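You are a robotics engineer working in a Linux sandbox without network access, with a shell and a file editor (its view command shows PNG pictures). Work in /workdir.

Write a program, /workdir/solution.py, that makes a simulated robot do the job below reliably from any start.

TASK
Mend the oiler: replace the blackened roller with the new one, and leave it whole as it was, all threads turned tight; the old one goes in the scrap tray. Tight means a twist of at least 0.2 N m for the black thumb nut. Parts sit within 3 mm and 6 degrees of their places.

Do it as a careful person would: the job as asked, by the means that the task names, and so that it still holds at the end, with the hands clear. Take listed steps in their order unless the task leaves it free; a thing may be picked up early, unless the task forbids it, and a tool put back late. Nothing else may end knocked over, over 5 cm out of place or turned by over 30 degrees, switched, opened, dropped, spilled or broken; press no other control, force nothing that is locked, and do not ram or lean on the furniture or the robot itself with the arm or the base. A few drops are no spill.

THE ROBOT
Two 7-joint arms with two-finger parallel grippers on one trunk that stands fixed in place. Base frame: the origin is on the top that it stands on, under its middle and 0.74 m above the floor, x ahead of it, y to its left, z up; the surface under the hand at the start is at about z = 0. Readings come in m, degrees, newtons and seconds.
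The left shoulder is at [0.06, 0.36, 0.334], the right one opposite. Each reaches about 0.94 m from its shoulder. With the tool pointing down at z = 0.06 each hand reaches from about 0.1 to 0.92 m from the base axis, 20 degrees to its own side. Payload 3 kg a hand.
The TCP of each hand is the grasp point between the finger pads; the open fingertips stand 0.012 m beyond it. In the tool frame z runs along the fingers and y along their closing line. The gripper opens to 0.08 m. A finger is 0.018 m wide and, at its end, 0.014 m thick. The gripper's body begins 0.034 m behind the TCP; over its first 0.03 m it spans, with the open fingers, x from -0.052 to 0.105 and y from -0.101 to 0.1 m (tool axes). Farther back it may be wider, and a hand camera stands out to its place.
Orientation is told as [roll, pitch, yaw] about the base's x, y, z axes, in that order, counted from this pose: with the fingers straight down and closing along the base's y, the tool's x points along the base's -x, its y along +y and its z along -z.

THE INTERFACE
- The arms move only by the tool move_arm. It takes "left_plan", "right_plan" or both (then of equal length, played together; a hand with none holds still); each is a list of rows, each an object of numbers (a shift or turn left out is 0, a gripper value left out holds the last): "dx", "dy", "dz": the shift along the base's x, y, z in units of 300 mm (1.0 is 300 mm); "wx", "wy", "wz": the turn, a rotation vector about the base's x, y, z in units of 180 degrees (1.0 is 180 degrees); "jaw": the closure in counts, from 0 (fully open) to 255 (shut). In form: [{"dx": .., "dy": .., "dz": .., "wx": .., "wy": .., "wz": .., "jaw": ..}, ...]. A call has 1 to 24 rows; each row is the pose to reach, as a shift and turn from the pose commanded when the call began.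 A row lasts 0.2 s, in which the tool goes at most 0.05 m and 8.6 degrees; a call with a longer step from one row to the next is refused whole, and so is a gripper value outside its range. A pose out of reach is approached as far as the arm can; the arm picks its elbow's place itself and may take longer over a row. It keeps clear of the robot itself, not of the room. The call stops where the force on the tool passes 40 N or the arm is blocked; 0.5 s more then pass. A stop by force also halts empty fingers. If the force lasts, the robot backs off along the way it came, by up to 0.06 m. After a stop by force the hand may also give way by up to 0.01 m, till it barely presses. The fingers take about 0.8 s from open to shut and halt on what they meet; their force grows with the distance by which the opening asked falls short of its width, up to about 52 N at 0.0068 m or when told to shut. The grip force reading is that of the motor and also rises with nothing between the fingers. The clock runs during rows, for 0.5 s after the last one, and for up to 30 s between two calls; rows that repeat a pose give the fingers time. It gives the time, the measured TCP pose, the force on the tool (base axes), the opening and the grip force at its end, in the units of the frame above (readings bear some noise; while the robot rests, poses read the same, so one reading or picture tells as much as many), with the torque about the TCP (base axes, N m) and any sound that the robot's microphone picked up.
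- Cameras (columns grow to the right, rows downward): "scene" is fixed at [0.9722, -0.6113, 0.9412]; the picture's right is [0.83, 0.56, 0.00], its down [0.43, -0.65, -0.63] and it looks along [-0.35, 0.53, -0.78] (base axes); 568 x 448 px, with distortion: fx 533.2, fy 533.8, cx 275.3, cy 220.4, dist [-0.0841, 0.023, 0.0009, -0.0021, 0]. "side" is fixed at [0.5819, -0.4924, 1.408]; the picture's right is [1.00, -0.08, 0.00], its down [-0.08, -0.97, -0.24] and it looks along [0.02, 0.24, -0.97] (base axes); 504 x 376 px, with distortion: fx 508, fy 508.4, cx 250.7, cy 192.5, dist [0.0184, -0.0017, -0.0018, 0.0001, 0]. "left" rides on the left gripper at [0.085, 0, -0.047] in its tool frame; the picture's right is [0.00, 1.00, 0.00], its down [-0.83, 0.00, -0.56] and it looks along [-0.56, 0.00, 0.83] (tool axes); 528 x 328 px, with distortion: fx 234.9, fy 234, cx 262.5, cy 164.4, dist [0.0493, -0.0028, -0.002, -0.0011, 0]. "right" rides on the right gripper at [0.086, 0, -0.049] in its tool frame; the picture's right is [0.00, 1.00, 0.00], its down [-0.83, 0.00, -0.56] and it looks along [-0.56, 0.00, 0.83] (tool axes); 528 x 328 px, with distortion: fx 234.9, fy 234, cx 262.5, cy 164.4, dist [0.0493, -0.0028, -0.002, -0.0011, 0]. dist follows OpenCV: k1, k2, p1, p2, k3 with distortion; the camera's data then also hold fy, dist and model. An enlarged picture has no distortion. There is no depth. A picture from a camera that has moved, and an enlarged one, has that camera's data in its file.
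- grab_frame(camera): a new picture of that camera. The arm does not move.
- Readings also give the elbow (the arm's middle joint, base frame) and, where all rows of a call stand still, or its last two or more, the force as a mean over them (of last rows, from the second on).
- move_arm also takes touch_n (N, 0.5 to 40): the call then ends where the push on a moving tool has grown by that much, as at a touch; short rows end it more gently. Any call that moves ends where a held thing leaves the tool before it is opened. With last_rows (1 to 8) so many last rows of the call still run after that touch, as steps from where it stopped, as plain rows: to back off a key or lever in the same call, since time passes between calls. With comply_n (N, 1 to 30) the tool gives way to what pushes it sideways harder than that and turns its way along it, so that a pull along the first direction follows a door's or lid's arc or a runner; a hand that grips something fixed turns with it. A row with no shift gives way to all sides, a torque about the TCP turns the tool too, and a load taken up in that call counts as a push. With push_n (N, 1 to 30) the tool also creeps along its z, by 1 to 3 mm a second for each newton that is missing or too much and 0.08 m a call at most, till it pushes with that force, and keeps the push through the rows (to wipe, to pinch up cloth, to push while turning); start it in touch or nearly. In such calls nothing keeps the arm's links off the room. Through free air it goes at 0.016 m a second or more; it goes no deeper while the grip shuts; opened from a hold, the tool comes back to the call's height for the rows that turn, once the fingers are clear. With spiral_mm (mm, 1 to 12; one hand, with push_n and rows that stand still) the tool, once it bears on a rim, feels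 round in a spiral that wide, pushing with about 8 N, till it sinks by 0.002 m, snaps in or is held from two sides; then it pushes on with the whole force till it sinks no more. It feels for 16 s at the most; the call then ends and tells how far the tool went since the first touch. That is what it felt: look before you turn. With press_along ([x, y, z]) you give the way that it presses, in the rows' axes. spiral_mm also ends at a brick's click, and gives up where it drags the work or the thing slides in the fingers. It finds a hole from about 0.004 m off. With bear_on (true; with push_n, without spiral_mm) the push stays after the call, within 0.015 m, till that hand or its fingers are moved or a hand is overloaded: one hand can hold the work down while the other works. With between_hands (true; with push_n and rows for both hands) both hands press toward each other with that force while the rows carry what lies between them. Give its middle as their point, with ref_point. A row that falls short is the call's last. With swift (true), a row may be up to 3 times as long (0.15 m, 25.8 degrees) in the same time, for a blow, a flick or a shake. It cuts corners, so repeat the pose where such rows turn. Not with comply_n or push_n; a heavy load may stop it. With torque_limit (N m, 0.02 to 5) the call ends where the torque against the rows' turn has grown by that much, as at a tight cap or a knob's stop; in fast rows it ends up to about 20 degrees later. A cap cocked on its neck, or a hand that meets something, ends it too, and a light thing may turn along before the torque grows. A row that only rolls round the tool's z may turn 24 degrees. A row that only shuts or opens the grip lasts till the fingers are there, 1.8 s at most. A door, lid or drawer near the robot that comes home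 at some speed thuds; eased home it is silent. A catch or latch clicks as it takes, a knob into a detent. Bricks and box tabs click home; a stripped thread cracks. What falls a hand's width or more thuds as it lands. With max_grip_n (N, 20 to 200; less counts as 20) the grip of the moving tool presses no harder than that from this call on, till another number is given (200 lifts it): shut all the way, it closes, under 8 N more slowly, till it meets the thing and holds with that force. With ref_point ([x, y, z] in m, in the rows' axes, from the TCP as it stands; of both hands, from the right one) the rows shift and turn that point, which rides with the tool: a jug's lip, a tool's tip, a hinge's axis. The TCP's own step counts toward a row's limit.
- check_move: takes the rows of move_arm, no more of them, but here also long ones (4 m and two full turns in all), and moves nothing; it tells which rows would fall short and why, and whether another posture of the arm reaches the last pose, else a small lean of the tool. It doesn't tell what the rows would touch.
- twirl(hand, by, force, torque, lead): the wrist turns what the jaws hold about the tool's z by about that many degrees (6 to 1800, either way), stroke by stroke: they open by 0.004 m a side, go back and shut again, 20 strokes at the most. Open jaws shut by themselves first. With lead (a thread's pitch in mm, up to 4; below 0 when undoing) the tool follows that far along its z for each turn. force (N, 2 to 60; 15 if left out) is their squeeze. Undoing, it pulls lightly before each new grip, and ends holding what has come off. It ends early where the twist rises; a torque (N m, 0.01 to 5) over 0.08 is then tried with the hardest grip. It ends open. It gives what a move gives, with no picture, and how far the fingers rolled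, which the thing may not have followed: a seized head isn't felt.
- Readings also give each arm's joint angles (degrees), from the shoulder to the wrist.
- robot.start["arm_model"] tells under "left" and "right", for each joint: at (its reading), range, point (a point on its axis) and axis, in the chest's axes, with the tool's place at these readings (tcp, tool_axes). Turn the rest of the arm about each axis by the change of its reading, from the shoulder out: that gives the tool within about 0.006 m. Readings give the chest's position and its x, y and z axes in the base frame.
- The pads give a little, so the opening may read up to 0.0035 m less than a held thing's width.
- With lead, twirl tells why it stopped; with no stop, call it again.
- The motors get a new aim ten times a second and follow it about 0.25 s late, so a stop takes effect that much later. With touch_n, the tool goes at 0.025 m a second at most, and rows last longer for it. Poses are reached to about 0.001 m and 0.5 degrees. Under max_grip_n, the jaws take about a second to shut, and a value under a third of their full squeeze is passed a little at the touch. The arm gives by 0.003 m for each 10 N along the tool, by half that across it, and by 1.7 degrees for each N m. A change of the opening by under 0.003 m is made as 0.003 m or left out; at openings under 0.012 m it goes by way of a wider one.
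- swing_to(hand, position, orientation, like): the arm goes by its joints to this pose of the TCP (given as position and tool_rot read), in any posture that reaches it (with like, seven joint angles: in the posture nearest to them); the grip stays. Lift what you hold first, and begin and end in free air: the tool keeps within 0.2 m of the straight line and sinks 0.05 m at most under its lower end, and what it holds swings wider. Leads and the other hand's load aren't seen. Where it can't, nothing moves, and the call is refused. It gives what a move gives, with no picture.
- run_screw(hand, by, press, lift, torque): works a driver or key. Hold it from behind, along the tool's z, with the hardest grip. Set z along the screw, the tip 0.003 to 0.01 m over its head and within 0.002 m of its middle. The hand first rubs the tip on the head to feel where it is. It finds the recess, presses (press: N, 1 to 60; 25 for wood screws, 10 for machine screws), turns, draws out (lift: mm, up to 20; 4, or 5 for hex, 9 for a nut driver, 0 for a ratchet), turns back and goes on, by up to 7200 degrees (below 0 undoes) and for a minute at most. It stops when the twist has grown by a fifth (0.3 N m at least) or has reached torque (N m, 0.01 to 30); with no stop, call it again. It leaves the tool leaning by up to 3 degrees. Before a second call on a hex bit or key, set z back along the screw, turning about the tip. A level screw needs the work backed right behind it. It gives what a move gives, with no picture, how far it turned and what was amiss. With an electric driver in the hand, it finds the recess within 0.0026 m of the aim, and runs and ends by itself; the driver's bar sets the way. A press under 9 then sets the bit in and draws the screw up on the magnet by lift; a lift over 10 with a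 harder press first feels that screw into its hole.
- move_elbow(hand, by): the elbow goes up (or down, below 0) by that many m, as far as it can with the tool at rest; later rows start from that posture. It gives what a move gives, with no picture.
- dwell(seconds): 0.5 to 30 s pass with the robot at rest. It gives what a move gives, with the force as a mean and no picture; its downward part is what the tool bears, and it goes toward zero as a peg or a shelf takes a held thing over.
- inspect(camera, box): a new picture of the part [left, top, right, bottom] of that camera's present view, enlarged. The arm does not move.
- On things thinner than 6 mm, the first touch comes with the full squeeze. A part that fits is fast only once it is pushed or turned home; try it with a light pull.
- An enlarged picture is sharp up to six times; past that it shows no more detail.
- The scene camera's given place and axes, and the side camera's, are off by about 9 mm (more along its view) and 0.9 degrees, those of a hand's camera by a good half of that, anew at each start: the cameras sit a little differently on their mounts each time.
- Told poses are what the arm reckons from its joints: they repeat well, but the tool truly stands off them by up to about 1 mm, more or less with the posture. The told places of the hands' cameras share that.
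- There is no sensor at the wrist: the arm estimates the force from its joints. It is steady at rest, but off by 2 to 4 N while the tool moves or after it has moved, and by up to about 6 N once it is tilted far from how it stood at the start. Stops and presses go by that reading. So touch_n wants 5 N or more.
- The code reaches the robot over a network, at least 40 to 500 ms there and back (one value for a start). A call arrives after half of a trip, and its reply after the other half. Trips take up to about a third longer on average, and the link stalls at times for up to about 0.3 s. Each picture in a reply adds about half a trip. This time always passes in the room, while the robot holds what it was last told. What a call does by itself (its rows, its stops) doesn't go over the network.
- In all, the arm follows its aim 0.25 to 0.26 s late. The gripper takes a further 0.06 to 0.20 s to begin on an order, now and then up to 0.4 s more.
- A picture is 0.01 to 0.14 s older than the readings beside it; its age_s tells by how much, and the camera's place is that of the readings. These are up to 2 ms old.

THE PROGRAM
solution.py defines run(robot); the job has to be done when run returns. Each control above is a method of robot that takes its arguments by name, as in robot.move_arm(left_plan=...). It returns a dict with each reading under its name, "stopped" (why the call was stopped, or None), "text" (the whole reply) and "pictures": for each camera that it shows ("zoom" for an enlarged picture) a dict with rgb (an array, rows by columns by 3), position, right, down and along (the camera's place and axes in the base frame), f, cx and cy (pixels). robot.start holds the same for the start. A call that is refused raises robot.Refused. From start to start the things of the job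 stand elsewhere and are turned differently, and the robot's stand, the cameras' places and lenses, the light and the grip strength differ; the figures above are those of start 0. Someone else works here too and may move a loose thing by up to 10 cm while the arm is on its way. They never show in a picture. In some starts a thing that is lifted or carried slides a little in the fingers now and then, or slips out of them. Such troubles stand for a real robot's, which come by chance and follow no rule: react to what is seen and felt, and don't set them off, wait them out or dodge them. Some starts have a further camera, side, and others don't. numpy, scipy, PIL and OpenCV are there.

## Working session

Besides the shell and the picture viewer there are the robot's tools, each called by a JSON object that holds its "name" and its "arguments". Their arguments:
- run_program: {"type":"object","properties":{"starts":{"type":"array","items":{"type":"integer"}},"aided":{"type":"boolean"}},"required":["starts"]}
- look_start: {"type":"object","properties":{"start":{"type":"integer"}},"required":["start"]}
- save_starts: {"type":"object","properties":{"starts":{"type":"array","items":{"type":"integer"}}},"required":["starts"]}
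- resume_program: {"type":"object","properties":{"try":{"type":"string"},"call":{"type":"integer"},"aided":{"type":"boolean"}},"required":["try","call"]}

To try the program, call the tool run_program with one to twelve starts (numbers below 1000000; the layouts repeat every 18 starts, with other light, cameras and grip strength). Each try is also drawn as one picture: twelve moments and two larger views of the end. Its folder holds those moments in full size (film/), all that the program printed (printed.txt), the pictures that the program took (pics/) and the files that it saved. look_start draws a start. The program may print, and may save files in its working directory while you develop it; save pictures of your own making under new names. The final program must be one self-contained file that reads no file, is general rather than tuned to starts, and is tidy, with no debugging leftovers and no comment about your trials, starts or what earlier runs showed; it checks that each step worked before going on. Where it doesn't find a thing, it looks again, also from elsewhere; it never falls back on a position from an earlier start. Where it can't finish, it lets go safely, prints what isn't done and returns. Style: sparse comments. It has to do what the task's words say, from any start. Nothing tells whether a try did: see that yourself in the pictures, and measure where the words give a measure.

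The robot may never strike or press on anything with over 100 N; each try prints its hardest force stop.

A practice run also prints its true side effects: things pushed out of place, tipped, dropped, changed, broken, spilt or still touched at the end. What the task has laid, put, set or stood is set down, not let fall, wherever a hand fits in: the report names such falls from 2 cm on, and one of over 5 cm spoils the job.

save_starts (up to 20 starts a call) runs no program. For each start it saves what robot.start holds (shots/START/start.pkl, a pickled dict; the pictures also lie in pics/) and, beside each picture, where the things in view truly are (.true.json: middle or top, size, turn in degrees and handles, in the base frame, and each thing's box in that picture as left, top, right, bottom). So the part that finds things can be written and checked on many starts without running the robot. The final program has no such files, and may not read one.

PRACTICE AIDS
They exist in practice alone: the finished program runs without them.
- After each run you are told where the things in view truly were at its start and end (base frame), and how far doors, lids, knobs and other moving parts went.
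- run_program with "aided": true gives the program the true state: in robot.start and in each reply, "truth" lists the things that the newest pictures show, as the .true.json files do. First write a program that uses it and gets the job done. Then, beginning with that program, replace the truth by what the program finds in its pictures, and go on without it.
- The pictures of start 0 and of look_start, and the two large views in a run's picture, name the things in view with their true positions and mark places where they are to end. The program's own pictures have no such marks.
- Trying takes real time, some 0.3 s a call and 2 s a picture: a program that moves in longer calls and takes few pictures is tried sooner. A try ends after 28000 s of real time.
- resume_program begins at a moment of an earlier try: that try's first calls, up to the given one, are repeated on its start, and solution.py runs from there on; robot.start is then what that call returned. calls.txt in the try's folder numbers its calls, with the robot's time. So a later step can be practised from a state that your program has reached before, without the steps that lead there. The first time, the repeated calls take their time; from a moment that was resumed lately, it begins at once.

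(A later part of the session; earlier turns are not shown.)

```bash
cd /workdir && sed -n 272,352p src/f_job.py; cat src/e_grips.py; cat dev/hook.py dev/inject.py dev/rs.py dev/cases.py
```

```text
            here = self.margin(hand, part.opening, tops)
            there = self.best_goal(part, inverse(grasp), *goals)[1] if goals and here > -0.01 else 0.006 * (not goals)
            merit = 10 * min(here, 0.003) + np.clip(here, 0, 0.006) + 0.018 * (there > 0.002) + np.clip(there, -0.02, 0.006)
            merit -= cost + self.snag_cost(hand) + abs(self.arm.twist(hand) - self.arm.twist(self.arm.pose)) / 2e5
            if merit > best_merit:
                best, best_merit = grasp, merit
        if best is None:
            raise Mishap(f'the {part.name} cannot be gripped as it lies')
        return best

    def regrips(self, part, laid):
        """The hand's best poses for taking a part again once it is laid like this, fit for its goal if any are."""
        ways = [grasp for grasp, _ in grasps(laid)]
        if laid.on_table and part not in self.nuts:
            goals = self.goals(part)
            ways = [*islice((way for way in ways if self.best_goal(part, inverse(way), *goals)[1] > 0.002), 2)] or ways
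        return tipping(laid) or [laid.pose @ way for way in ways[:2]]

    def free_spot(self, part):
        """The hand's pose for laying the held part on bare table, with room for it and for taking it again."""
        arm, laid = self.arm, replace(part)
        down = laying(part, self.hold)[0]
        laid.place(down @ self.hold)
        again = self.regrips(part, laid) or [down]
        tops = self.obstacles(self.oiler[:2, 3], 0.8)
        anything = KDTree(tops[:, :2])
        low, high = corners(part.shape).min(0), corners(part.shape).max(0)
        feet = np.vstack([apply(self.hold, lattice(*map(np.linspace, low, high, (9, 4, 2)))),
                          [(0, side * (part.opening / 2 + 0.014), 0) for side in (-1, 1)]])
        places = self.oiler[:3, 3] + lattice(*[np.arange(-0.42, 0.43, 0.015)] * 2, [0])
        places = places[(places[:, 0] > 0.28) & (norm(places[:, :2] - arm.neighbour, axis=1) > 0.31)]
        upright = laid.on_table and tilt_of(down) < 15
        awkward = np.maximum(np.abs(norm(places[:, :2] - arm.shoulder[:2], axis=1) - 0.54) - (0.13 if upright else 0.04), 0)
        cost = (0.06 * norm(places - self.oiler[:3, 3], axis=1) + 0.5 * awkward
                + 0.4 * np.maximum(0.2 - self.table.distance_to_tall(places), 0))
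        options = []
        for turn in range(-135, 181, 45):
            hand = frame(yaw=yaw_of(arm.pose) + turn) @ down
            room = anything.query((places[:, None] + apply(hand, feet))[..., :2])[0].min(1)
            merit = np.minimum(room, 0.045 if laid.on_table else 0.09) + 2 * np.minimum(room, 0.03) - cost
            for k in np.flatnonzero(room > 0.008):
                pose = frame(places[k]) @ hand
                strain = abs(turn) / 30000 + max(abs(arm.twist(pose)) - 115, 0) / 500 + self.snag_cost(pose)
                options.append((strain - merit[k], pose))
        options.sort(key=lambda option: option[0])

        def roomy(pose, enough, spare):
            if self.margin(pose, 0, tops[:0]) < enough:
                return False
            near = tops[anything.query_ball_point(pose[:2, 3], 0.2)]
            high = near[:, 2] > 0.05
            return clearance(pose, part.opening, near[high]) > enough and clearance(pose, part.opening, near[~high]) > spare

        for demands, regrips in (((0.02, 0.004), again), ((0.005, 0.001), again), ((0.005, 0.001), [down])):
            for _, hand in options:
                if roomy(hand, *demands) and any(roomy(hand @ inverse(down) @ pose, *demands) for pose in regrips):
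                    return hand
        raise Failure(f'there is no room for the {part.name}')

    def firm_obstacles(self, part):
        """What surely stands in the way round a part: the known things and whatever is tall."""
        tops = self.table.tops()
        tops = np.vstack([tops[tops[:, 2] == Table.TALL], self.surfaces(part)])
        return tops[norm(tops[:, :2] - part.pose[:2, 3], axis=1) < 0.3]

    def cramped(self, part, hand):
        """Whether something is in the way of this grasp, or it has been tried in vain."""
        return clearance(hand, part.opening, self.firm_obstacles(part)) < -0.001 or self.snag_cost(hand) > 0.015

    def shifts(self, part, tops):
        """The shifts over the table that would leave more room for gripping a part, best first."""
        own, anything = wires(part.shape, part.pose), KDTree(tops[:, :2])
        hands = [part.pose @ grasp for grasp, _ in grasps(part)[::3]]
        yaws = [*(yaw_of(self.oiler) + np.arange(0, 360, 45)), *(yaw_of(part.pose) + np.arange(0, 360, 90))]
        shifts = [np.zeros(3)] + [frame(yaw=yaw)[:3, 0] * length for yaw in yaws for length in (0.05, 0.075, 0.1)]
        contacts = np.array([(anything.query((own + shift)[:, :2])[0] < 0.003).sum() for shift in shifts])
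        room = [max(self.margin(frame(shift) @ hand, part.opening, tops) for hand in hands) for shift in shifts]
        merit = np.minimum(room, 0.02) - 0.02 * norm(shifts, axis=1)
        return [shifts[k] for k in np.argsort(-merit) if merit[k] > merit[0] + 0.003 and contacts[k] <= contacts[0]]

    def plan_shove(self, part):


# ---------------------------------------------------------------- ways to hold a part

def plain_grasps(part):
    top = (0, 0, part.grasp)
    if part.shape is NUT:
        return [(frame(top, yaw), 0) for yaw in range(0, 360, 30)]
    if part.shape is BRIDGE:
        return [(frame(top, yaw), 0 if yaw % 180 == 90 else 0.02) for yaw in range(0, 360, 45)]
    lifts = (0, 0.006) if part.shape is ROLLER and part.on_table else [0]
    return [(frame(top, yaw) @ frame((-shift, 0, lift)), 0.03 * abs(shift - 0.008) + lift)
            for yaw, shift, lift in lattice((0, 180), np.arange(-0.036, 0.037, 0.004), lifts)]


def leaning_grasps(part):
    if part.long:
        spin = np.degrees(np.arctan2(part.pose[2, 1], part.pose[2, 2]))
        ways = lattice(np.arange(-0.04, 0.041, 0.01), (0, 90) if abs(wrap(spin, 90)) < 17 else [-spin], (0, 180))
    else:
        uphill = np.degrees(np.arctan2(part.pose[2, 1], part.pose[2, 0]))
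        ways = lattice([0], [0], uphill + np.arange(0, 360, 15 if part.on_table else 30))
    floor, own = corners(part.shape, part.pose)[:, 2].min(), wires(part.shape, part.pose)
    for shift, roll, yaw in ways:
        for lean in range(-180, 180, 5):
            hand = part.pose @ frame((shift, 0, part.middle)) @ turned(roll) @ turned(0, lean, yaw)
            if abs(hand[2, 1]) < 0.3 and tilt_of(hand) < STEEPEST:
                lift = max(floor + 0.002 - underside(hand), 0)
                grasp = inverse(part.pose) @ lifted(hand, lift)
                if lift < 0.015 and clearance(lifted(hand, lift), part.opening, own) > -0.001:
                    yield grasp, (laying(part, inverse(grasp))[1] + 0.03 * abs(shift) + 0.01 * abs(hand[2, 1])
                                  + 0.2 * lift + min(abs(lean), 30) / 10000 + 0.005 * part.on_table)


def grasps(part):
    """The ways to take a part, as the hand's pose in the part's frame, each with its cost, cheapest first."""
    options = plain_grasps(part) if part.seated or part.on_table else []
    return sorted(options + ([] if part.seated else list(leaning_grasps(part))), key=lambda option: option[1])


def tipping(part):
    """For a wick that lies on its side, the poses from which the shut fingers can roll it upright."""
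    if part.shape is not WICK or abs(part.pose[2, 1]) < 0.95 or corners(part.shape, part.pose)[:, 2].max() > 0.028:
        return []
    way = flattened(part.pose @ frame((0, 0, part.middle)) @ turned(pitch=90))
    return [way @ frame((-0.021, 0, 0.022), yaw) for yaw in (0, 180)]


def laying(part, hold):
    """The hand's pose over the origin that sets a part held like this down as upright as may be, and its cost."""
    if part.shape is NUT:
        hold = hold @ frame(yaw=np.degrees(np.arctan2(-hold[1, 0], hold[1, 1])))
    points = corners(part.shape, hold)
    for roll, pitch, give in part.rests:
        exact = turned(roll, pitch) @ inverse(hold)
        axis = np.cross(exact[:3, 2], (0, 0, 1))
        for tilt in range(0, give + 1, 5):
            hand = at_height(motion(np.r_[0, 0, 0, axis * np.radians(tilt) / (norm(axis) + 1e-9)]) @ exact, 0)
            touch = -apply(hand, points)[:, 2].min()
            drop = max(-underside(hand) - touch, 0)
            if tilt_of(hand) < STEEPEST and drop < 0.005:
                hand = inverse(flattened(hand)) @ at_height(hand, touch + drop)
                return hand, 0.008 * (roll != 0 or pitch != 0) + tilt / 10000 + 0.5 * drop
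    return frame((0, 0, max(-points[:, 2].min(), 0.013))), 0.02


# ======== development hook
import pickle as _pk, traceback as _tb, sys as _sys, warnings as _w; _w.simplefilter("ignore", UserWarning)
_print = print
_REC = []
_STATE = dict(n=0, clock=0, truth={}, last=None)
def log(*a):
    with open('log.txt', 'a') as f: _print(*a, file=f)
def print(*a):
    log('PRINT', *a)
    _print(f"[{_STATE['n']} {_STATE['clock']}]", ' '.join(map(str, a)).replace('Trying again: ', '')[:90])
def _fmt(P): return np.r_[P[:3,3]*1000, Rotation.from_matrix(P[:3,:3]).as_euler('xyz',degrees=True)].round(1).tolist()
def _where():
    return '>'.join(f.name for f in _tb.extract_stack()[:-2] if f.name[0] != '_' and (hasattr(Job, f.name) or hasattr(Arm, f.name))).replace('persist>','').replace('>play','')
class _Proxy:
    def __init__(s, robot): s.r = robot; s.start = robot.start; s.Refused = robot.Refused
    def __getattr__(s, name):
        def call(**kw):
            r = getattr(s.r, name)(**kw); _STATE['n'] += 1; _STATE['clock'] = r.get('clock') or _STATE['clock']
            h = kw.get('camera') or kw.get('hand') or ('left' if 'left_plan' in kw else 'right' if 'right_plan' in kw else _STATE['last']); _STATE['last'] = h
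            extra = [l[:150] for l in r['text'].split('\n') if any(w in l.lower() for w in ('sound', 'heard', 'short', 'microph', 'spiral', 'felt'))]
            if name == 'grab_frame': log(_STATE['n'], 'LOOK', _where())
            else: log(_STATE['n'], r.get('clock'), _where(), r.get(h+'_position'), r.get(h+'_tool_rot'), 'F', r.get(h+'_ft_force'), 'Tz', r.get(h+'_ft_torque',[0]*3)[2], 'op', r.get(h+'_opening'), r.get(h+'_finger_force'), 'J', [round(x) for x in r.get(h+'_joint angles',[])], ('STOP ' + r['stopped'][:160]) if r['stopped'] else '', *extra)
            if name == 'grab_frame':
                pic = dict(r['pictures'][h]); pic['png'] = cv2.imencode('.png', np.ascontiguousarray(pic.pop('rgb')))[1]
                J = _STATE['job']
                _REC.append(dict(n=_STATE['n'], tag=_where(), pic=pic, truth=r.get('truth'), hand=h, read={k: v for k, v in J.arm.reading.items() if k.startswith(h)}, mount=J.mount, wood=J.wood, oiler=J.oiler, held=J.held and J.held.name, hold=J.hold, poses={p.name: p.pose for p in J.parts}))
                for t in r.get('truth') or []:
                    if 'centre' in t and 'nut' not in t['name']:
                        old = _STATE['truth'].get(t['name']); _STATE['truth'][t['name']] = t
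                        if old and norm(np.subtract(old['centre'], t['centre'])) > 0.004 and any(w in t['name'] for w in ('tray', 'rest', 'leaflet')): log('   MOVED', t['name'], old['centre'], t['centre'])
                _STATE['now'] = r.get('truth') or []
            return r
        return call
def _err(part, pose):
    key = {'yellow roller': 'yellow upper', 'wick bar': 'wick'}.get(part.name, 'nut' if 'nut' in part.name else part.name)
    ts = [t for t in _STATE.get('now', []) if key in t['name'] and 'centre' in t]
    if not ts or pose is None: return ()
    t = min(ts, key=lambda t: norm(np.subtract(t['centre'][:2], pose[:2,3])))
    c = apply(pose, (0, 0, t['size'][2]/2))
    return 'err', ((c - t['centre']) @ pose[:3,:3] * 1000).round(1).tolist(), round(float(wrap(yaw_of(pose)-t['yaw'], 180)), 1), 'true', t['centre'], t['tilt']
_fit = fit
def fit(views, shape, guess, spread, tries=3):
    p, q = _fit(views, shape, guess, spread, tries)
    if _sys._getframe(1).f_code.co_name not in ('find', '<listcomp>', '<genexpr>', 'identify'):
        part = _sys._getframe(1).f_locals.get('part')
        log('   FIT', _sys._getframe(1).f_code.co_name, part and part.name, round(q, 2), 'delta', _fmt(inverse(guess) @ p), *(isinstance(part, Part) and _err(part, p) or ()))
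    return p, q
_find = find
def find(view, part, *a):
    out = list(_find(view, part, *a))
    log('   FIND', part.name, [(_fmt(p)[:3], round(float(q), 2)) for p, q in out], *(out and _err(part, max(out, key=lambda x: x[1])[0]) or ()))
    return out
_identify = identify
def identify(views, part, *a):
    p, q = _identify(views, part, *a); log('   IDENT', part.name, round(q, 2), _fmt(p), 'tilt', round(tilt_of(p)), *_err(part, p)); return p, q
_calibrate = calibrate
def calibrate(*a):
    o = _calibrate(*a); log('   CAL', _fmt(o[0]), _fmt(o[1]), round(o[2], 2)); return o
def _wrap(cls, name, after):
    old = getattr(cls, name)
    def _new(s, *a):
        before = getattr(s, 'hold', None); out = old(s, *a); after(s, out, before, *a); return out
    setattr(cls, name, _new)
_wrap(Bench, 'check_hold', lambda s, o, b: log('   HOLD', s.held.name, 'SAME' if b is s.hold else _fmt(s.hold @ inverse(b)), *_err(s.held, s.arm.pose @ s.hold)))
_wrap(Planner, 'plan_grasp', lambda s, o, b, part, *a: log('   GRASP', part.name, _fmt(o), 'hand', _fmt(part.pose @ o)))
_wrap(Arm, 'resistance', lambda s, o, b, op: log('   TWIST', op, o.mean().round(2), o[-3:].mean().round(2)))
_wrap(Bench, '__init__', lambda s, *a: _STATE.update(job=s))
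_run = run
def run(robot):
    try: _run(_Proxy(robot))
    except Exception: _print(_tb.format_exc()[-500:]); log(_tb.format_exc())
    finally:
        _pk.dump(_REC, open('rec.pkl', 'wb')); _print('end', _STATE['n'], _STATE['clock'])
def _dump(s, name):
    d = {k: v for k, v in s.__dict__.items() if k in ('oiler', 'wood', 'mount', 'snags', 'hold')}
    _pk.dump(dict(d=d, side=s.arm.side, load=s.arm.load, held=s.held and s.held.name, height=s.table.height.astype(np.float16), parts={p.name: (p.pose, p.seat, p.lost) for p in s.parts}), open(name, 'wb'))
_persist = Job.persist
def _persist2(s, step, part):
    k = [(f.__name__, p) for _, f, p in s.steps()].index((step.__name__, part))
    if k < _STATE.get('skip', 0): return
    log('STEP', k, part.name, step.__name__, 'call', _STATE['n']); _dump(s, f'state{k}.pkl'); _STATE['step'] = k
    try: return _persist(s, step, part)
    except Exception as e:
        _dump(s, 'stateF.pkl'); isinstance(e, Failure) or (_print(_tb.format_exc()[-500:]), log(_tb.format_exc())); raise
Job.persist = _persist2
_locate = Bench.locate
def _locate2(s, part):
    log('LOCATE', part.name, 'call', _STATE['n']); _dump(s, f"stateL{_STATE['n']}.pkl"); return _locate(s, part)
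Bench.locate = _locate2
def _load(s, path):
    S = _pk.load(open(path, 'rb')); s.__dict__.update(S['d']); s.arm = s.arms[S['side']]; s.arm.load = S['load']; s.table = Table(s.oiler[:2, 3])
    h = S['height'].astype(float); s.table.height = np.where(h > 0.2, Table.TALL, np.where(h > 0, Table.CLUTTER, 0))
    for p in s.parts:
        p.pose, p.seat, p.lost = S['parts'][p.name]
        if p.name == S['held']: s.held = p
def _resume(path, step):
    _STATE['skip'] = step; Job.prepare = lambda s: _load(s, path)
_wrap(Planner, 'plan_shove', lambda s, o, b, part, *a: log('   SHOVE', part.name, o and (_fmt(o[0]), o[1].round(3).tolist())))
_wrap(Planner, 'plan_tipping', lambda s, o, b, part: o is None or log('   TIP', _fmt(o)))
# ======== drop injection
_play = Arm.play
_DROP = dict(left=None, rng=None)
def _play2(s, rows, **o):
    J = _STATE['job']
    if _DROP['left'] is not None and J.held is not None and 'dx' in rows[0] and not o:
        pts = np.array([[0, 0, 0]] + [[r.get(k, 0) * 0.3 for k in ('dx', 'dy', 'dz')] for r in rows])
        L = np.cumsum(norm(np.diff(pts, axis=0), axis=1))
        if L[-1] > _DROP['left']:
            k = int(np.argmax(L > _DROP['left'])); _DROP['left'] = None
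            rows = [dict(r, **(s.jaw(J.held.width + 0.008) if i >= k else {})) for i, r in enumerate(rows[:k + 4])]
            log('DROPPED', J.held.name, 'row', k)
            _play(s, rows, **o); _play(s, [s.row()] * 3); s.grip(0)
            raise Mishap('injected')
        _DROP['left'] -= L[-1]
    return _play(s, rows, **o)
Arm.play = _play2
_lift = Job.lift
def _lift2(s, part, hold):
    rng = _DROP['rng'] = _DROP['rng'] or np.random.default_rng(int(abs(s.mount[0, 3]) * 1e7))
    p = _CHANCE['nut' if part in s.nuts else 'roller' if part.shape is ROLLER else part.name.split()[0]]
    p /= 1 + 2 * _DROP.get(_STATE.get('step'), 0)
    _DROP['left'] = rng.uniform(0.02, 0.16) if rng.random() < p else None
    if _DROP['left']: _DROP[_STATE.get('step')] = _DROP.get(_STATE.get('step'), 0) + 1
    return _lift(s, part, hold)
Job.lift = _lift2
_CHANCE = dict(nut=0.4, roller=0.3, wick=0.7, bridge=0.7)
Job.tighten = lambda s, nut: True
Job.tighten = lambda s, nut: True
_run2 = run
def run(robot):
    import os
    key = round(float(robot.start['clock']))
    for path, step, clock, last in _CASES:
        if abs(clock - key) < 4:
            _resume(path, step); _steps = Job.steps; Job.steps = lambda s: _steps(s)[:last + 1]
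            return _run2(robot)
    _print('no case', key)
_CASES = [('/workdir/runs/042_start308/stateL80.pkl', 1, 229, 1)]
```

```bash
cd /workdir && for s in 100 340 345; do echo == $s; ls runs/051_start$s | head -40; tail -40 runs/051_start$s/log.txt | cut -c1-220; done
```

```text
== 100
calls.txt
film
film.png
log.txt
pics
printed.txt
rec.pkl
solution.py
state0.pkl
state1.pkl
state2.pkl
state3.pkl
state4.pkl
state5.pkl
state6.pkl
state7.pkl
state8.pkl
stateF.pkl
stateL118.pkl
stateL139.pkl
stateL162.pkl
stateL184.pkl
stateL207.pkl
stateL241.pkl
stateL262.pkl
stateL295.pkl
stateL318.pkl
stateL401.pkl
stateL423.pkl
stateL445.pkl
stateL466.pkl
stateL489.pkl
stateL510.pkl
stateL53.pkl
stateL532.pkl
stateL555.pkl
stateL578.pkl
stateL602.pkl
stateL623.pkl
stateL645.pkl
884 2804.6 put_in>pick>take>descend>settle>go [0.5013, -0.0871, 0.104] [0.2, 5.1, -175.9] F [-0.8, -1.8, -0.9] Tz 0.08 op 0.036 0.1 J [31, 17, 1, 137, -7, 22, -146] 
885 2808.2 put_in>pick>take>descend>lower [0.5073, -0.087, 0.0413] [0.2, 5.1, -176.0] F [-0.8, -2.4, -0.8] Tz 0.23 op 0.036 0.0 J [31, 27, 0, 134, -10, 15, -144] STOP stopped in row 15 (right hand): the force on the tool
886 2809.5 put_in>pick>take>descend>lower [0.5074, -0.0867, 0.041] [0.3, 5.1, -176.0] F [-1.1, -1.9, -0.7] Tz 0.01 op 0.036 0.1 J [31, 27, 0, 134, -10, 15, -144] STOP stopped in row 2 (right hand): the force on the tool 
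887 2811.0 put_in>pick>take>descend>go [0.5008, -0.0877, 0.1044] [-0.3, 5.0, -176.0] F [-0.7, -1.5, -0.9] Tz -0.11 op 0.036 0.0 J [28, 17, 3, 137, -8, 22, -146] 
PRINT Trying again: the fingers did not get all the way down
888 2812.1 recover>grip [0.5009, -0.0877, 0.1045] [-0.3, 4.9, -176.0] F [-0.6, -1.5, -1.0] Tz -0.11 op 0.036 0.0 J [28, 17, 3, 137, -8, 22, -146] 
889 2813.9 recover>rise>go [0.5009, -0.0875, 0.165] [-0.3, 4.9, -175.9] F [-0.2, -1.7, -1.5] Tz 0.07 op 0.036 0.0 J [27, 9, 5, 137, -6, 30, -148] 
LOCATE wick bar call 889
890 2815.6 locate>examine>circle>travel>rise>go [0.5009, -0.0874, 0.2101] [-0.3, 4.9, -176.0] F [0.4, -2.6, -2.1] Tz 0.0 op 0.036 0.0 J [26, 3, 6, 136, -4, 37, -149] 
891 2817.5 locate>examine>circle>travel>go [0.5487, -0.0838, 0.2092] [0.1, -0.2, -150.3] F [-0.2, -1.9, -1.1] Tz 0.11 op 0.036 0.1 J [23, 11, 7, 123, -2, 46, -179] 
892 LOOK locate>examine>circle>look
893 2821.3 locate>examine>circle>travel>go [0.5491, -0.0839, 0.2102] [0.0, 0.2, 119.5] F [-0.1, -1.7, -0.5] Tz -0.04 op 0.036 0.1 J [30, 11, 0, 123, 0, 45, -90] 
894 LOOK locate>examine>circle>look
895 2825.1 locate>examine>circle>travel>go [0.5488, -0.0841, 0.2103] [0.1, 0.1, 29.4] F [-1.3, -1.1, -0.5] Tz -0.01 op 0.036 0.1 J [40, 11, -10, 123, 3, 46, -2] 
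896 LOOK locate>examine>circle>look
897 2828.9 locate>examine>circle>travel>go [0.549, -0.0834, 0.2103] [0.0, 0.0, -60.5] F [0.4, -2.3, -0.5] Tz 0.02 op 0.036 0.0 J [50, 12, -21, 123, 6, 46, 86] 
898 LOOK locate>examine>circle>look
   IDENT wick bar 0.72 [548.7, -83.6, 1.3, -0.5, 0.6, 4.2] tilt 1 err [0.8, 0.4, 0.8] 0.2 true [0.548, -0.084, 0.008] 0
   GRASP wick bar [0.0, 0.0, 21.1, 0.0, -30.0, 180.0] hand [548.8, -83.6, 21.1, 0.0, -30.0, -175.8]
899 2854.9 put_in>pick>take>approach>travel>go [0.5662, -0.0822, 0.1838] [0.0, -17.6, 83.4] F [-2.7, -1.2, 0.3] Tz -0.14 op 0.036 0.1 J [20, 14, 7, 127, 25, 32, -77] 
900 2858.8 put_in>pick>take>approach>travel>go [0.5791, -0.0817, 0.1652] [-0.1, -29.9, -175.8] F [-1.3, -2.8, 0.8] Tz -0.29 op 0.036 0.0 J [13, 36, 15, 92, 3, 82, -158] 
901 LOOK put_in>pick>take>approach>look
   FIT confirm wick bar 0.71 delta [-1.2, -0.1, 0.0, 0.0, 0.0, -0.3] err [-0.4, 0.3, -0.5] -0.1 true [0.548, -0.084, 0.008] 0
   GRASP wick bar [0.0, 0.0, 21.1, 0.0, -30.0, 180.0] hand [547.6, -83.7, 21.1, 0.0, -30.0, -176.1]
   SHOVE wick bar None
902 2880.9 put_in>pick>take>hover>travel>go [0.5972, -0.0797, 0.1643] [-0.1, -29.9, -175.9] F [0.0, -0.7, 0.8] Tz -0.28 op 0.036 0.0 J [13, 39, 14, 86, 2, 84, -158] 
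903 2882.0 put_in>pick>take>hover>grip [0.5972, -0.0798, 0.1643] [-0.2, -29.9, -175.9] F [0.0, -0.8, 0.7] Tz -0.29 op 0.036 0.0 J [13, 39, 14, 86, 2, 84, -158] 
904 2883.4 put_in>pick>take>hover>go [0.5979, -0.0809, 0.1077] [0.3, -30.2, -176.1] F [-0.8, -1.5, 1.0] Tz -0.12 op 0.036 0.1 J [15, 44, 12, 86, 2, 79, -159] 
905 LOOK put_in>pick>take>look
   FIT confirm wick bar 0.74 delta [-0.3, 0.2, 0.0, 0.0, 0.0, 0.3] err [-0.7, 0.5, -0.5] 0.3 true [0.548, -0.084, 0.008] 0
906 2885.4 put_in>pick>take>descend>settle>go [0.597, -0.0794, 0.1078] [-0.1, -29.9, -175.9] F [-0.6, -1.5, 0.9] Tz -0.09 op 0.036 0.0 J [15, 44, 12, 87, 2, 78, -159] 
907 2886.7 put_in>pick>take>descend>settle>go [0.5964, -0.0804, 0.1077] [-0.1, -29.9, -175.9] F [-0.5, -1.3, 0.2] Tz -0.16 op 0.036 0.1 J [15, 43, 12, 87, 2, 78, -159] 
908 2888.0 put_in>pick>take>descend>settle>go [0.5972, -0.0794, 0.1078] [0.3, -30.2, -175.6] F [-0.9, -1.1, -0.3] Tz -0.11 op 0.036 0.1 J [15, 44, 12, 86, 2, 79, -159] 
909 2892.0 put_in>pick>take>descend>lower [0.5639, -0.0817, 0.0484] [0.3, -30.3, -175.6] F [0.9, -1.8, -0.4] Tz -0.06 op 0.036 0.1 J [15, 45, 13, 94, 2, 70, -159] STOP stopped in row 14 (right hand): the force on the too
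910 2893.4 put_in>pick>take>descend>lower [0.5636, -0.0815, 0.0474] [0.3, -30.3, -175.6] F [0.8, -1.3, -0.8] Tz -0.2 op 0.036 0.0 J [15, 45, 13, 94, 1, 70, -159] STOP stopped in row 2 (right hand): the force on the tool 
911 2894.8 put_in>pick>take>descend>go [0.597, -0.0806, 0.1086] [-0.1, -30.0, -175.9] F [-1.2, -1.2, -1.2] Tz -0.17 op 0.036 0.0 J [14, 44, 14, 87, 2, 78, -159] 
PRINT Trying again: the fingers did not get all the way down
PRINT Stopped, as too many tries with the wick bar. Not done: put in the wick bar, put in the bridge, fasten the second thumb nut, fasten the first thumb nut
912 2896.1 withdraw>grip [0.597, -0.0807, 0.1085] [-0.1, -30.0, -175.9] F [-1.3, -1.3, -1.5] Tz -0.2 op 0.042 0.1 J [14, 44, 14, 87, 2, 79, -159] 
913 2899.1 withdraw>rise>go [0.5963, -0.0808, 0.2996] [-0.1, -30.0, -175.9] F [-0.4, -1.1, -2.0] Tz -0.1 op 0.042 0.0 J [12, 32, 17, 78, 3, 99, -156] 
== 340
calls.txt
film
film.png
log.txt
pics
printed.txt
rec.pkl
solution.py
state0.pkl
state1.pkl
state2.pkl
stateF.pkl
stateL140.pkl
stateL169.pkl
stateL188.pkl
stateL208.pkl
stateL228.pkl
stateL249.pkl
stateL270.pkl
stateL288.pkl
stateL308.pkl
stateL327.pkl
stateL344.pkl
stateL365.pkl
stateL383.pkl
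stateL402.pkl
stateL419.pkl
stateL440.pkl
stateL459.pkl
stateL476.pkl
stateL495.pkl
stateL51.pkl
stateL512.pkl
stateL531.pkl
stateL549.pkl
stateL567.pkl
stateL71.pkl
stateL92.pkl
557 1556.3 locate>examine>circle>travel>go [0.6615, -0.1904, 0.2094] [0.0, 0.0, -164.5] F [2.6, 0.7, -0.2] Tz -0.18 op 0.04 0.1 J [6, 21, 11, 109, -5, 50, -176] 
558 LOOK locate>examine>circle>look
   IDENT bridge 0.7 [662.1, -191.0, 28.7, -112.2, -0.0, 6.5] tilt 112 err [-0.2, -0.4, 1.1] 0.5 true [0.66, -0.171, 0.02] 112
   GRASP bridge [-0.0, -0.0, 30.0, 180.0, -75.0, -90.0] hand [658.9, -163.4, 17.3, -0.0, 7.2, 96.5]
   SHOVE bridge None
559 1585.0 take_off>pick>take>hover>travel>go [0.658, -0.1521, 0.1657] [-0.1, 7.3, 96.4] F [2.3, 0.5, 0.8] Tz -0.18 op 0.04 0.0 J [25, 27, -5, 107, -7, 48, -71] 
560 1585.8 take_off>pick>take>hover>grip [0.6579, -0.1522, 0.1653] [0.0, 7.3, 96.5] F [2.2, 0.3, 0.6] Tz -0.18 op 0.04 0.0 J [25, 27, -5, 107, -7, 48, -71] 
561 1587.1 take_off>pick>take>hover>go [0.6573, -0.1521, 0.1067] [0.0, 7.3, 96.5] F [1.4, 0.0, 0.0] Tz 0.08 op 0.04 0.1 J [26, 33, -6, 107, -6, 42, -71] 
562 1588.2 take_off>pick>take>descend>settle>go [0.6573, -0.1521, 0.107] [-0.1, 7.3, 96.5] F [1.4, 0.1, -0.2] Tz 0.06 op 0.04 0.0 J [26, 33, -6, 107, -6, 42, -71] 
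563 1591.4 take_off>pick>take>descend>lower [0.6594, -0.1589, 0.0566] [0.3, 7.2, 96.5] F [2.2, 0.1, 1.6] Tz -0.26 op 0.04 0.1 J [25, 39, -6, 106, -6, 38, -71] STOP stopped in row 13 (right hand): the force on the tool ch
564 1592.5 take_off>pick>take>descend>lower [0.66, -0.159, 0.0553] [0.4, 6.8, 96.4] F [1.2, 0.8, 0.4] Tz -0.12 op 0.04 0.1 J [24, 39, -5, 106, -5, 38, -72] STOP stopped in row 2 (right hand): the force on the tool change
565 1593.8 take_off>pick>take>descend>go [0.6565, -0.1516, 0.1072] [-0.5, 7.6, 96.5] F [2.3, 0.7, 0.0] Tz -0.32 op 0.04 0.1 J [26, 32, -6, 108, -7, 42, -70] 
PRINT Trying again: the fingers did not get all the way down
566 1594.6 recover>grip [0.6566, -0.1517, 0.1069] [-0.4, 7.6, 96.4] F [2.4, 0.6, 0.2] Tz -0.31 op 0.04 0.0 J [26, 33, -6, 108, -7, 42, -70] 
567 1596.1 recover>rise>go [0.656, -0.152, 0.1651] [-0.5, 7.6, 96.5] F [1.2, 1.2, -0.5] Tz -0.35 op 0.04 0.0 J [26, 27, -5, 107, -7, 48, -71] 
LOCATE bridge call 567
568 1597.5 locate>examine>circle>travel>rise>go [0.6567, -0.1516, 0.2102] [-0.4, 7.6, 96.4] F [1.8, 1.0, -0.6] Tz -0.26 op 0.04 0.1 J [25, 23, -5, 106, -7, 53, -71] 
569 1601.0 locate>examine>circle>travel>go [0.662, -0.191, 0.2091] [0.1, -0.1, -164.0] F [0.8, 0.3, 0.5] Tz -0.25 op 0.04 0.0 J [6, 21, 10, 109, -5, 50, -177] 
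570 LOOK locate>examine>circle>look
571 1604.4 locate>examine>circle>travel>go [0.6622, -0.1913, 0.2102] [-0.2, 0.0, 105.5] F [2.2, 0.7, 0.5] Tz -0.1 op 0.04 0.0 J [17, 21, -1, 109, 1, 50, -90] 
572 LOOK locate>examine>circle>look
573 1607.8 locate>examine>circle>travel>go [0.6618, -0.1909, 0.2098] [0.0, -0.2, 15.8] F [2.7, 0.1, -0.4] Tz -0.17 op 0.04 0.1 J [29, 21, -15, 109, 7, 50, -5] 
574 LOOK locate>examine>circle>look
575 1611.1 locate>examine>circle>travel>go [0.6624, -0.1908, 0.2106] [0.1, 0.2, -74.6] F [1.5, 2.0, -0.9] Tz -0.03 op 0.04 0.1 J [42, 24, -29, 109, 14, 51, 81] 
576 LOOK locate>examine>circle>look
   IDENT bridge 0.69 [662.0, -191.1, 28.6, -112.3, -0.1, 6.4] tilt 112 err [-0.2, -0.3, 1.1] 0.4 true [0.66, -0.171, 0.02] 112
   GRASP bridge [0.0, 0.0, 30.0, 180.0, 85.0, 90.1] hand [658.9, -163.5, 17.2, 0.0, -17.3, -83.6]
   SHOVE bridge None
577 1637.5 take_off>pick>take>hover>travel>go [0.6559, -0.1342, 0.1646] [-0.3, -17.3, -83.6] F [2.6, 0.9, 0.0] Tz -0.34 op 0.04 0.0 J [54, 34, -34, 102, 2, 54, 106] 
578 1638.4 take_off>pick>take>hover>grip [0.6559, -0.1344, 0.1647] [-0.3, -17.2, -83.5] F [2.7, 0.8, 0.0] Tz -0.35 op 0.04 0.1 J [54, 34, -34, 102, 2, 54, 106] 
579 1639.6 take_off>pick>take>hover>go [0.6553, -0.133, 0.1129] [0.1, -17.6, -83.6] F [1.7, -0.7, -0.1] Tz -0.1 op 0.04 0.2 J [53, 39, -32, 103, 4, 48, 107] 
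580 1640.7 take_off>pick>take>descend>settle>go [0.6554, -0.1343, 0.1129] [0.1, -17.6, -83.6] F [1.9, -0.8, 0.0] Tz -0.26 op 0.04 0.1 J [53, 39, -32, 103, 4, 48, 107] 
581 1641.8 take_off>pick>take>descend>settle>go [0.6559, -0.1335, 0.1126] [-0.2, -17.2, -83.6] F [2.1, -0.7, -0.6] Tz -0.21 op 0.04 0.2 J [52, 39, -31, 103, 4, 49, 107] 
582 1644.4 take_off>pick>take>descend>lower [0.658, -0.1451, 0.0801] [-0.3, -16.7, -83.5] F [4.5, -0.1, 1.2] Tz -0.15 op 0.04 0.1 J [50, 42, -30, 103, 6, 45, 105] STOP stopped in row 9 (right hand): the force on the tool
583 1645.5 take_off>pick>take>descend>lower [0.6573, -0.1448, 0.0801] [-0.8, -16.6, -83.3] F [3.6, -0.2, 2.9] Tz -0.19 op 0.04 0.0 J [50, 42, -30, 103, 6, 45, 105] STOP stopped in row 2 (right hand): the force on the too
584 1646.6 take_off>pick>take>descend>go [0.6551, -0.1335, 0.1122] [0.8, -17.5, -83.7] F [3.3, -0.2, 0.2] Tz -0.33 op 0.04 0.0 J [53, 39, -32, 104, 4, 47, 107] 
PRINT Trying again: the fingers did not get all the way down
PRINT Stopped, as too many tries with the bridge. Not done: take off the bridge, take off the wick bar, take off the yellow roller, scrap the blackened roller, put in the new roller, put in the yellow roller, put in the 
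585 1648.0 withdraw>grip [0.6552, -0.1337, 0.1117] [0.8, -17.6, -83.7] F [3.3, -0.7, 0.6] Tz -0.12 op 0.043 0.0 J [53, 39, -32, 104, 4, 47, 107] 
586 1650.8 withdraw>rise>go [0.6548, -0.1338, 0.2998] [0.8, -17.6, -83.7] F [2.8, 0.6, 0.7] Tz -0.42 op 0.043 0.0 J [57, 24, -36, 97, -4, 68, 107] 
== 345
calls.txt
film
film.png
log.txt
pics
printed.txt
rec.pkl
solution.py
state0.pkl
state1.pkl
state2.pkl
stateF.pkl
stateL132.pkl
stateL169.pkl
stateL188.pkl
stateL207.pkl
stateL226.pkl
stateL246.pkl
stateL264.pkl
stateL285.pkl
stateL304.pkl
stateL323.pkl
stateL343.pkl
stateL364.pkl
stateL383.pkl
stateL402.pkl
stateL423.pkl
stateL444.pkl
stateL462.pkl
stateL481.pkl
stateL502.pkl
stateL522.pkl
stateL542.pkl
stateL560.pkl
stateL577.pkl
stateL83.pkl
567 1289.1 locate>examine>circle>travel>go [0.7118, 0.2168, 0.2089] [18.3, 28.8, -136.4] F [0.3, 0.4, 0.4] Tz -0.25 op 0.0399 0.1 J [42, 44, -39, 81, -160, -33, 44]  left hand out of reach, approached as far as the arm c
568 1290.1 locate>examine>circle>travel>go [0.7115, 0.2155, 0.2103] [18.8, 28.9, -134.6] F [0.5, -0.1, 0.2] Tz -0.31 op 0.0399 0.0 J [43, 44, -40, 80, -160, -33, 46]  left hand out of reach, approached as far as the arm 
569 LOOK locate>examine>circle>look
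   IDENT bridge 0.79 [780.0, 195.9, 40.1, -136.3, 0.5, 50.2] tilt 136 err [-0.9, 0.3, 1.8] 0.2 true [0.769, 0.206, 0.025] 136
   GRASP bridge [-0.0, -2.3, 27.6, -180.0, 75.0, 89.2] hand [763.9, 209.0, 21.7, 0.0, -31.3, -39.3]
   SHOVE bridge None
570 1310.5 take_off>pick>take>hover>travel>go [0.7106, 0.2168, 0.2098] [18.7, 28.9, -134.5] F [1.2, 0.0, -0.2] Tz -0.3 op 0.0399 0.0 J [43, 44, -40, 81, -160, -33, 46]  left hand out of reach, approached as far as the ar
571 1311.4 take_off>pick>take>hover>grip [0.7107, 0.2168, 0.2099] [18.7, 28.9, -134.5] F [0.9, -0.1, -0.2] Tz -0.3 op 0.0399 0.1 J [43, 44, -40, 81, -160, -33, 46] 
572 1312.2 take_off>pick>take>hover>go [0.7107, 0.2166, 0.2099] [18.7, 28.9, -134.0] F [0.2, -0.3, 0.1] Tz -0.29 op 0.0399 0.1 J [44, 44, -41, 80, -160, -33, 46]  left hand out of reach, approached as far as the arm can:
573 1313.1 take_off>pick>take>descend>settle>go [0.7102, 0.2174, 0.21] [18.7, 28.8, -134.0] F [0.1, -1.3, -0.8] Tz -0.25 op 0.0399 0.1 J [43, 44, -39, 81, -162, -33, 48]  left hand out of reach, approached as far as the 
574 1314.0 take_off>pick>take>descend>settle>go [0.7101, 0.2172, 0.2099] [19.3, 28.3, -133.3] F [-0.2, -1.9, -1.0] Tz -0.22 op 0.0399 0.0 J [42, 43, -39, 81, -162, -33, 48]  left hand out of reach, approached as far as t
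575 1314.8 take_off>pick>take>descend>settle>go [0.7095, 0.2174, 0.2098] [19.3, 28.3, -133.3] F [0.4, -0.7, -0.4] Tz -0.27 op 0.0399 0.0 J [42, 43, -39, 81, -162, -33, 48]  left hand out of reach, approached as far as th
576 1315.7 take_off>pick>take>descend>go [0.7088, 0.2178, 0.2098] [19.3, 28.3, -132.8] F [-0.5, -1.0, 0.1] Tz -0.26 op 0.0399 0.1 J [43, 43, -40, 81, -162, -33, 49]  left hand out of reach, approached as far as the arm c
PRINT Trying again: the fingers did not get all the way down
577 1316.5 recover>grip [0.7088, 0.2179, 0.2098] [19.3, 28.3, -132.8] F [-0.4, -1.0, 0.2] Tz -0.24 op 0.0399 0.0 J [43, 43, -40, 81, -162, -33, 49] 
LOCATE bridge call 577
578 1317.4 locate>examine>circle>travel>go [0.7082, 0.2171, 0.211] [19.3, 27.8, -133.8] F [0.2, -0.5, -0.3] Tz -0.24 op 0.0399 0.0 J [42, 43, -38, 81, -162, -33, 47]  left hand out of reach, approached as far as the arm 
579 LOOK locate>examine>circle>look
580 1318.6 locate>examine>circle>travel>go [0.7088, 0.2173, 0.2111] [19.2, 27.8, -133.8] F [-0.2, -0.8, 0.2] Tz -0.23 op 0.0399 0.1 J [42, 43, -38, 81, -162, -33, 47]  left hand out of reach, approached as far as the arm
581 LOOK locate>examine>circle>look
582 1319.7 locate>examine>circle>travel>go [0.7088, 0.2173, 0.211] [19.2, 27.8, -133.3] F [0.1, -0.6, 0.9] Tz -0.21 op 0.0399 0.0 J [42, 43, -39, 81, -162, -33, 48]  left hand out of reach, approached as far as the arm c
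583 LOOK locate>examine>circle>look
584 1320.8 locate>examine>circle>travel>go [0.7079, 0.2181, 0.2122] [19.8, 27.8, -132.5] F [0.5, -0.3, -0.1] Tz -0.2 op 0.0399 0.0 J [42, 43, -39, 81, -161, -33, 48]  left hand out of reach, approached as far as the arm 
585 1321.7 locate>examine>circle>travel>go [0.7076, 0.217, 0.2126] [20.2, 28.0, -130.5] F [-0.6, -0.2, 0.4] Tz -0.27 op 0.0399 0.0 J [44, 44, -41, 81, -161, -33, 51]  left hand out of reach, approached as far as the arm 
586 LOOK locate>examine>circle>look
   IDENT bridge 0.77 [780.0, 195.8, 40.2, -136.3, 0.5, 50.2] tilt 136 err [-0.9, 0.3, 1.7] 0.2 true [0.769, 0.206, 0.025] 136
   GRASP bridge [0.0, 0.0, 30.0, 89.3, -90.0, 0.0] hand [763.9, 209.0, 18.5, 0.0, 46.3, 140.7]
   SHOVE bridge None
587 1346.9 take_off>pick>take>hover>travel>go [0.7082, 0.2557, 0.1655] [-0.2, 46.1, 140.5] F [-1.3, -0.3, -0.5] Tz -0.22 op 0.0399 0.0 J [-32, 45, 35, 96, -141, -18, -87] 
588 1347.8 take_off>pick>take>hover>grip [0.7082, 0.2557, 0.1654] [-0.1, 46.1, 140.6] F [-1.3, -0.2, -0.4] Tz -0.22 op 0.0399 0.0 J [-32, 45, 35, 96, -141, -18, -87] 
589 1349.2 take_off>pick>take>hover>go [0.7076, 0.2543, 0.0871] [-0.1, 46.5, 140.4] F [-1.4, -0.3, 0.1] Tz -0.18 op 0.0399 0.1 J [-37, 58, 40, 95, -144, -10, -95] 
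590 1350.2 take_off>pick>take>hover>raise_elbow [0.7076, 0.2544, 0.0874] [-0.1, 46.5, 140.5] F [-1.3, -0.4, 0.1] Tz -0.17 op 0.0399 0.0 J [-37, 58, 40, 95, -144, -10, -95] 
591 1351.2 take_off>pick>take>descend>settle>go [0.708, 0.2547, 0.0873] [-0.1, 46.5, 140.5] F [-1.0, -0.7, -1.2] Tz -0.14 op 0.0399 0.0 J [-37, 58, 40, 95, -144, -10, -95] 
592 1354.1 take_off>pick>take>descend>lower [0.7326, 0.2349, 0.0558] [0.2, 46.5, 140.5] F [-0.6, 1.0, -0.1] Tz -0.43 op 0.0399 0.1 J [-30, 64, 36, 86, -142, -11, -95] STOP stopped in row 8 (left hand): the force on the t
593 1355.2 take_off>pick>take>descend>lower [0.734, 0.2347, 0.0559] [0.0, 46.5, 140.4] F [2.5, 2.9, 0.2] Tz -0.46 op 0.0399 0.1 J [-30, 64, 36, 86, -142, -12, -96] STOP stopped in row 2 (left hand): the force on the tool
594 1356.5 take_off>pick>take>descend>go [0.7073, 0.2538, 0.0869] [0.0, 46.0, 140.9] F [-0.4, -1.1, -1.7] Tz -0.18 op 0.0399 0.0 J [-37, 57, 40, 95, -143, -10, -95] 
PRINT Trying again: the fingers did not get all the way down
PRINT Stopped, as too many tries with the bridge. Not done: take off the bridge, take off the wick bar, take off the yellow roller, scrap the blackened roller, put in the new roller, put in the yellow roller, put in the 
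595 1357.8 withdraw>grip [0.7074, 0.2538, 0.0868] [0.0, 46.0, 140.9] F [-0.5, -1.0, -1.6] Tz -0.19 op 0.043 0.2 J [-37, 57, 40, 95, -143, -10, -95] 
596 1360.9 withdraw>rise>go [0.7076, 0.2543, 0.3006] [0.0, 46.0, 140.9] F [-1.5, -0.2, -0.3] Tz -0.28 op 0.043 0.0 J [-18, 30, 19, 90, -139, -33, -73] 
```

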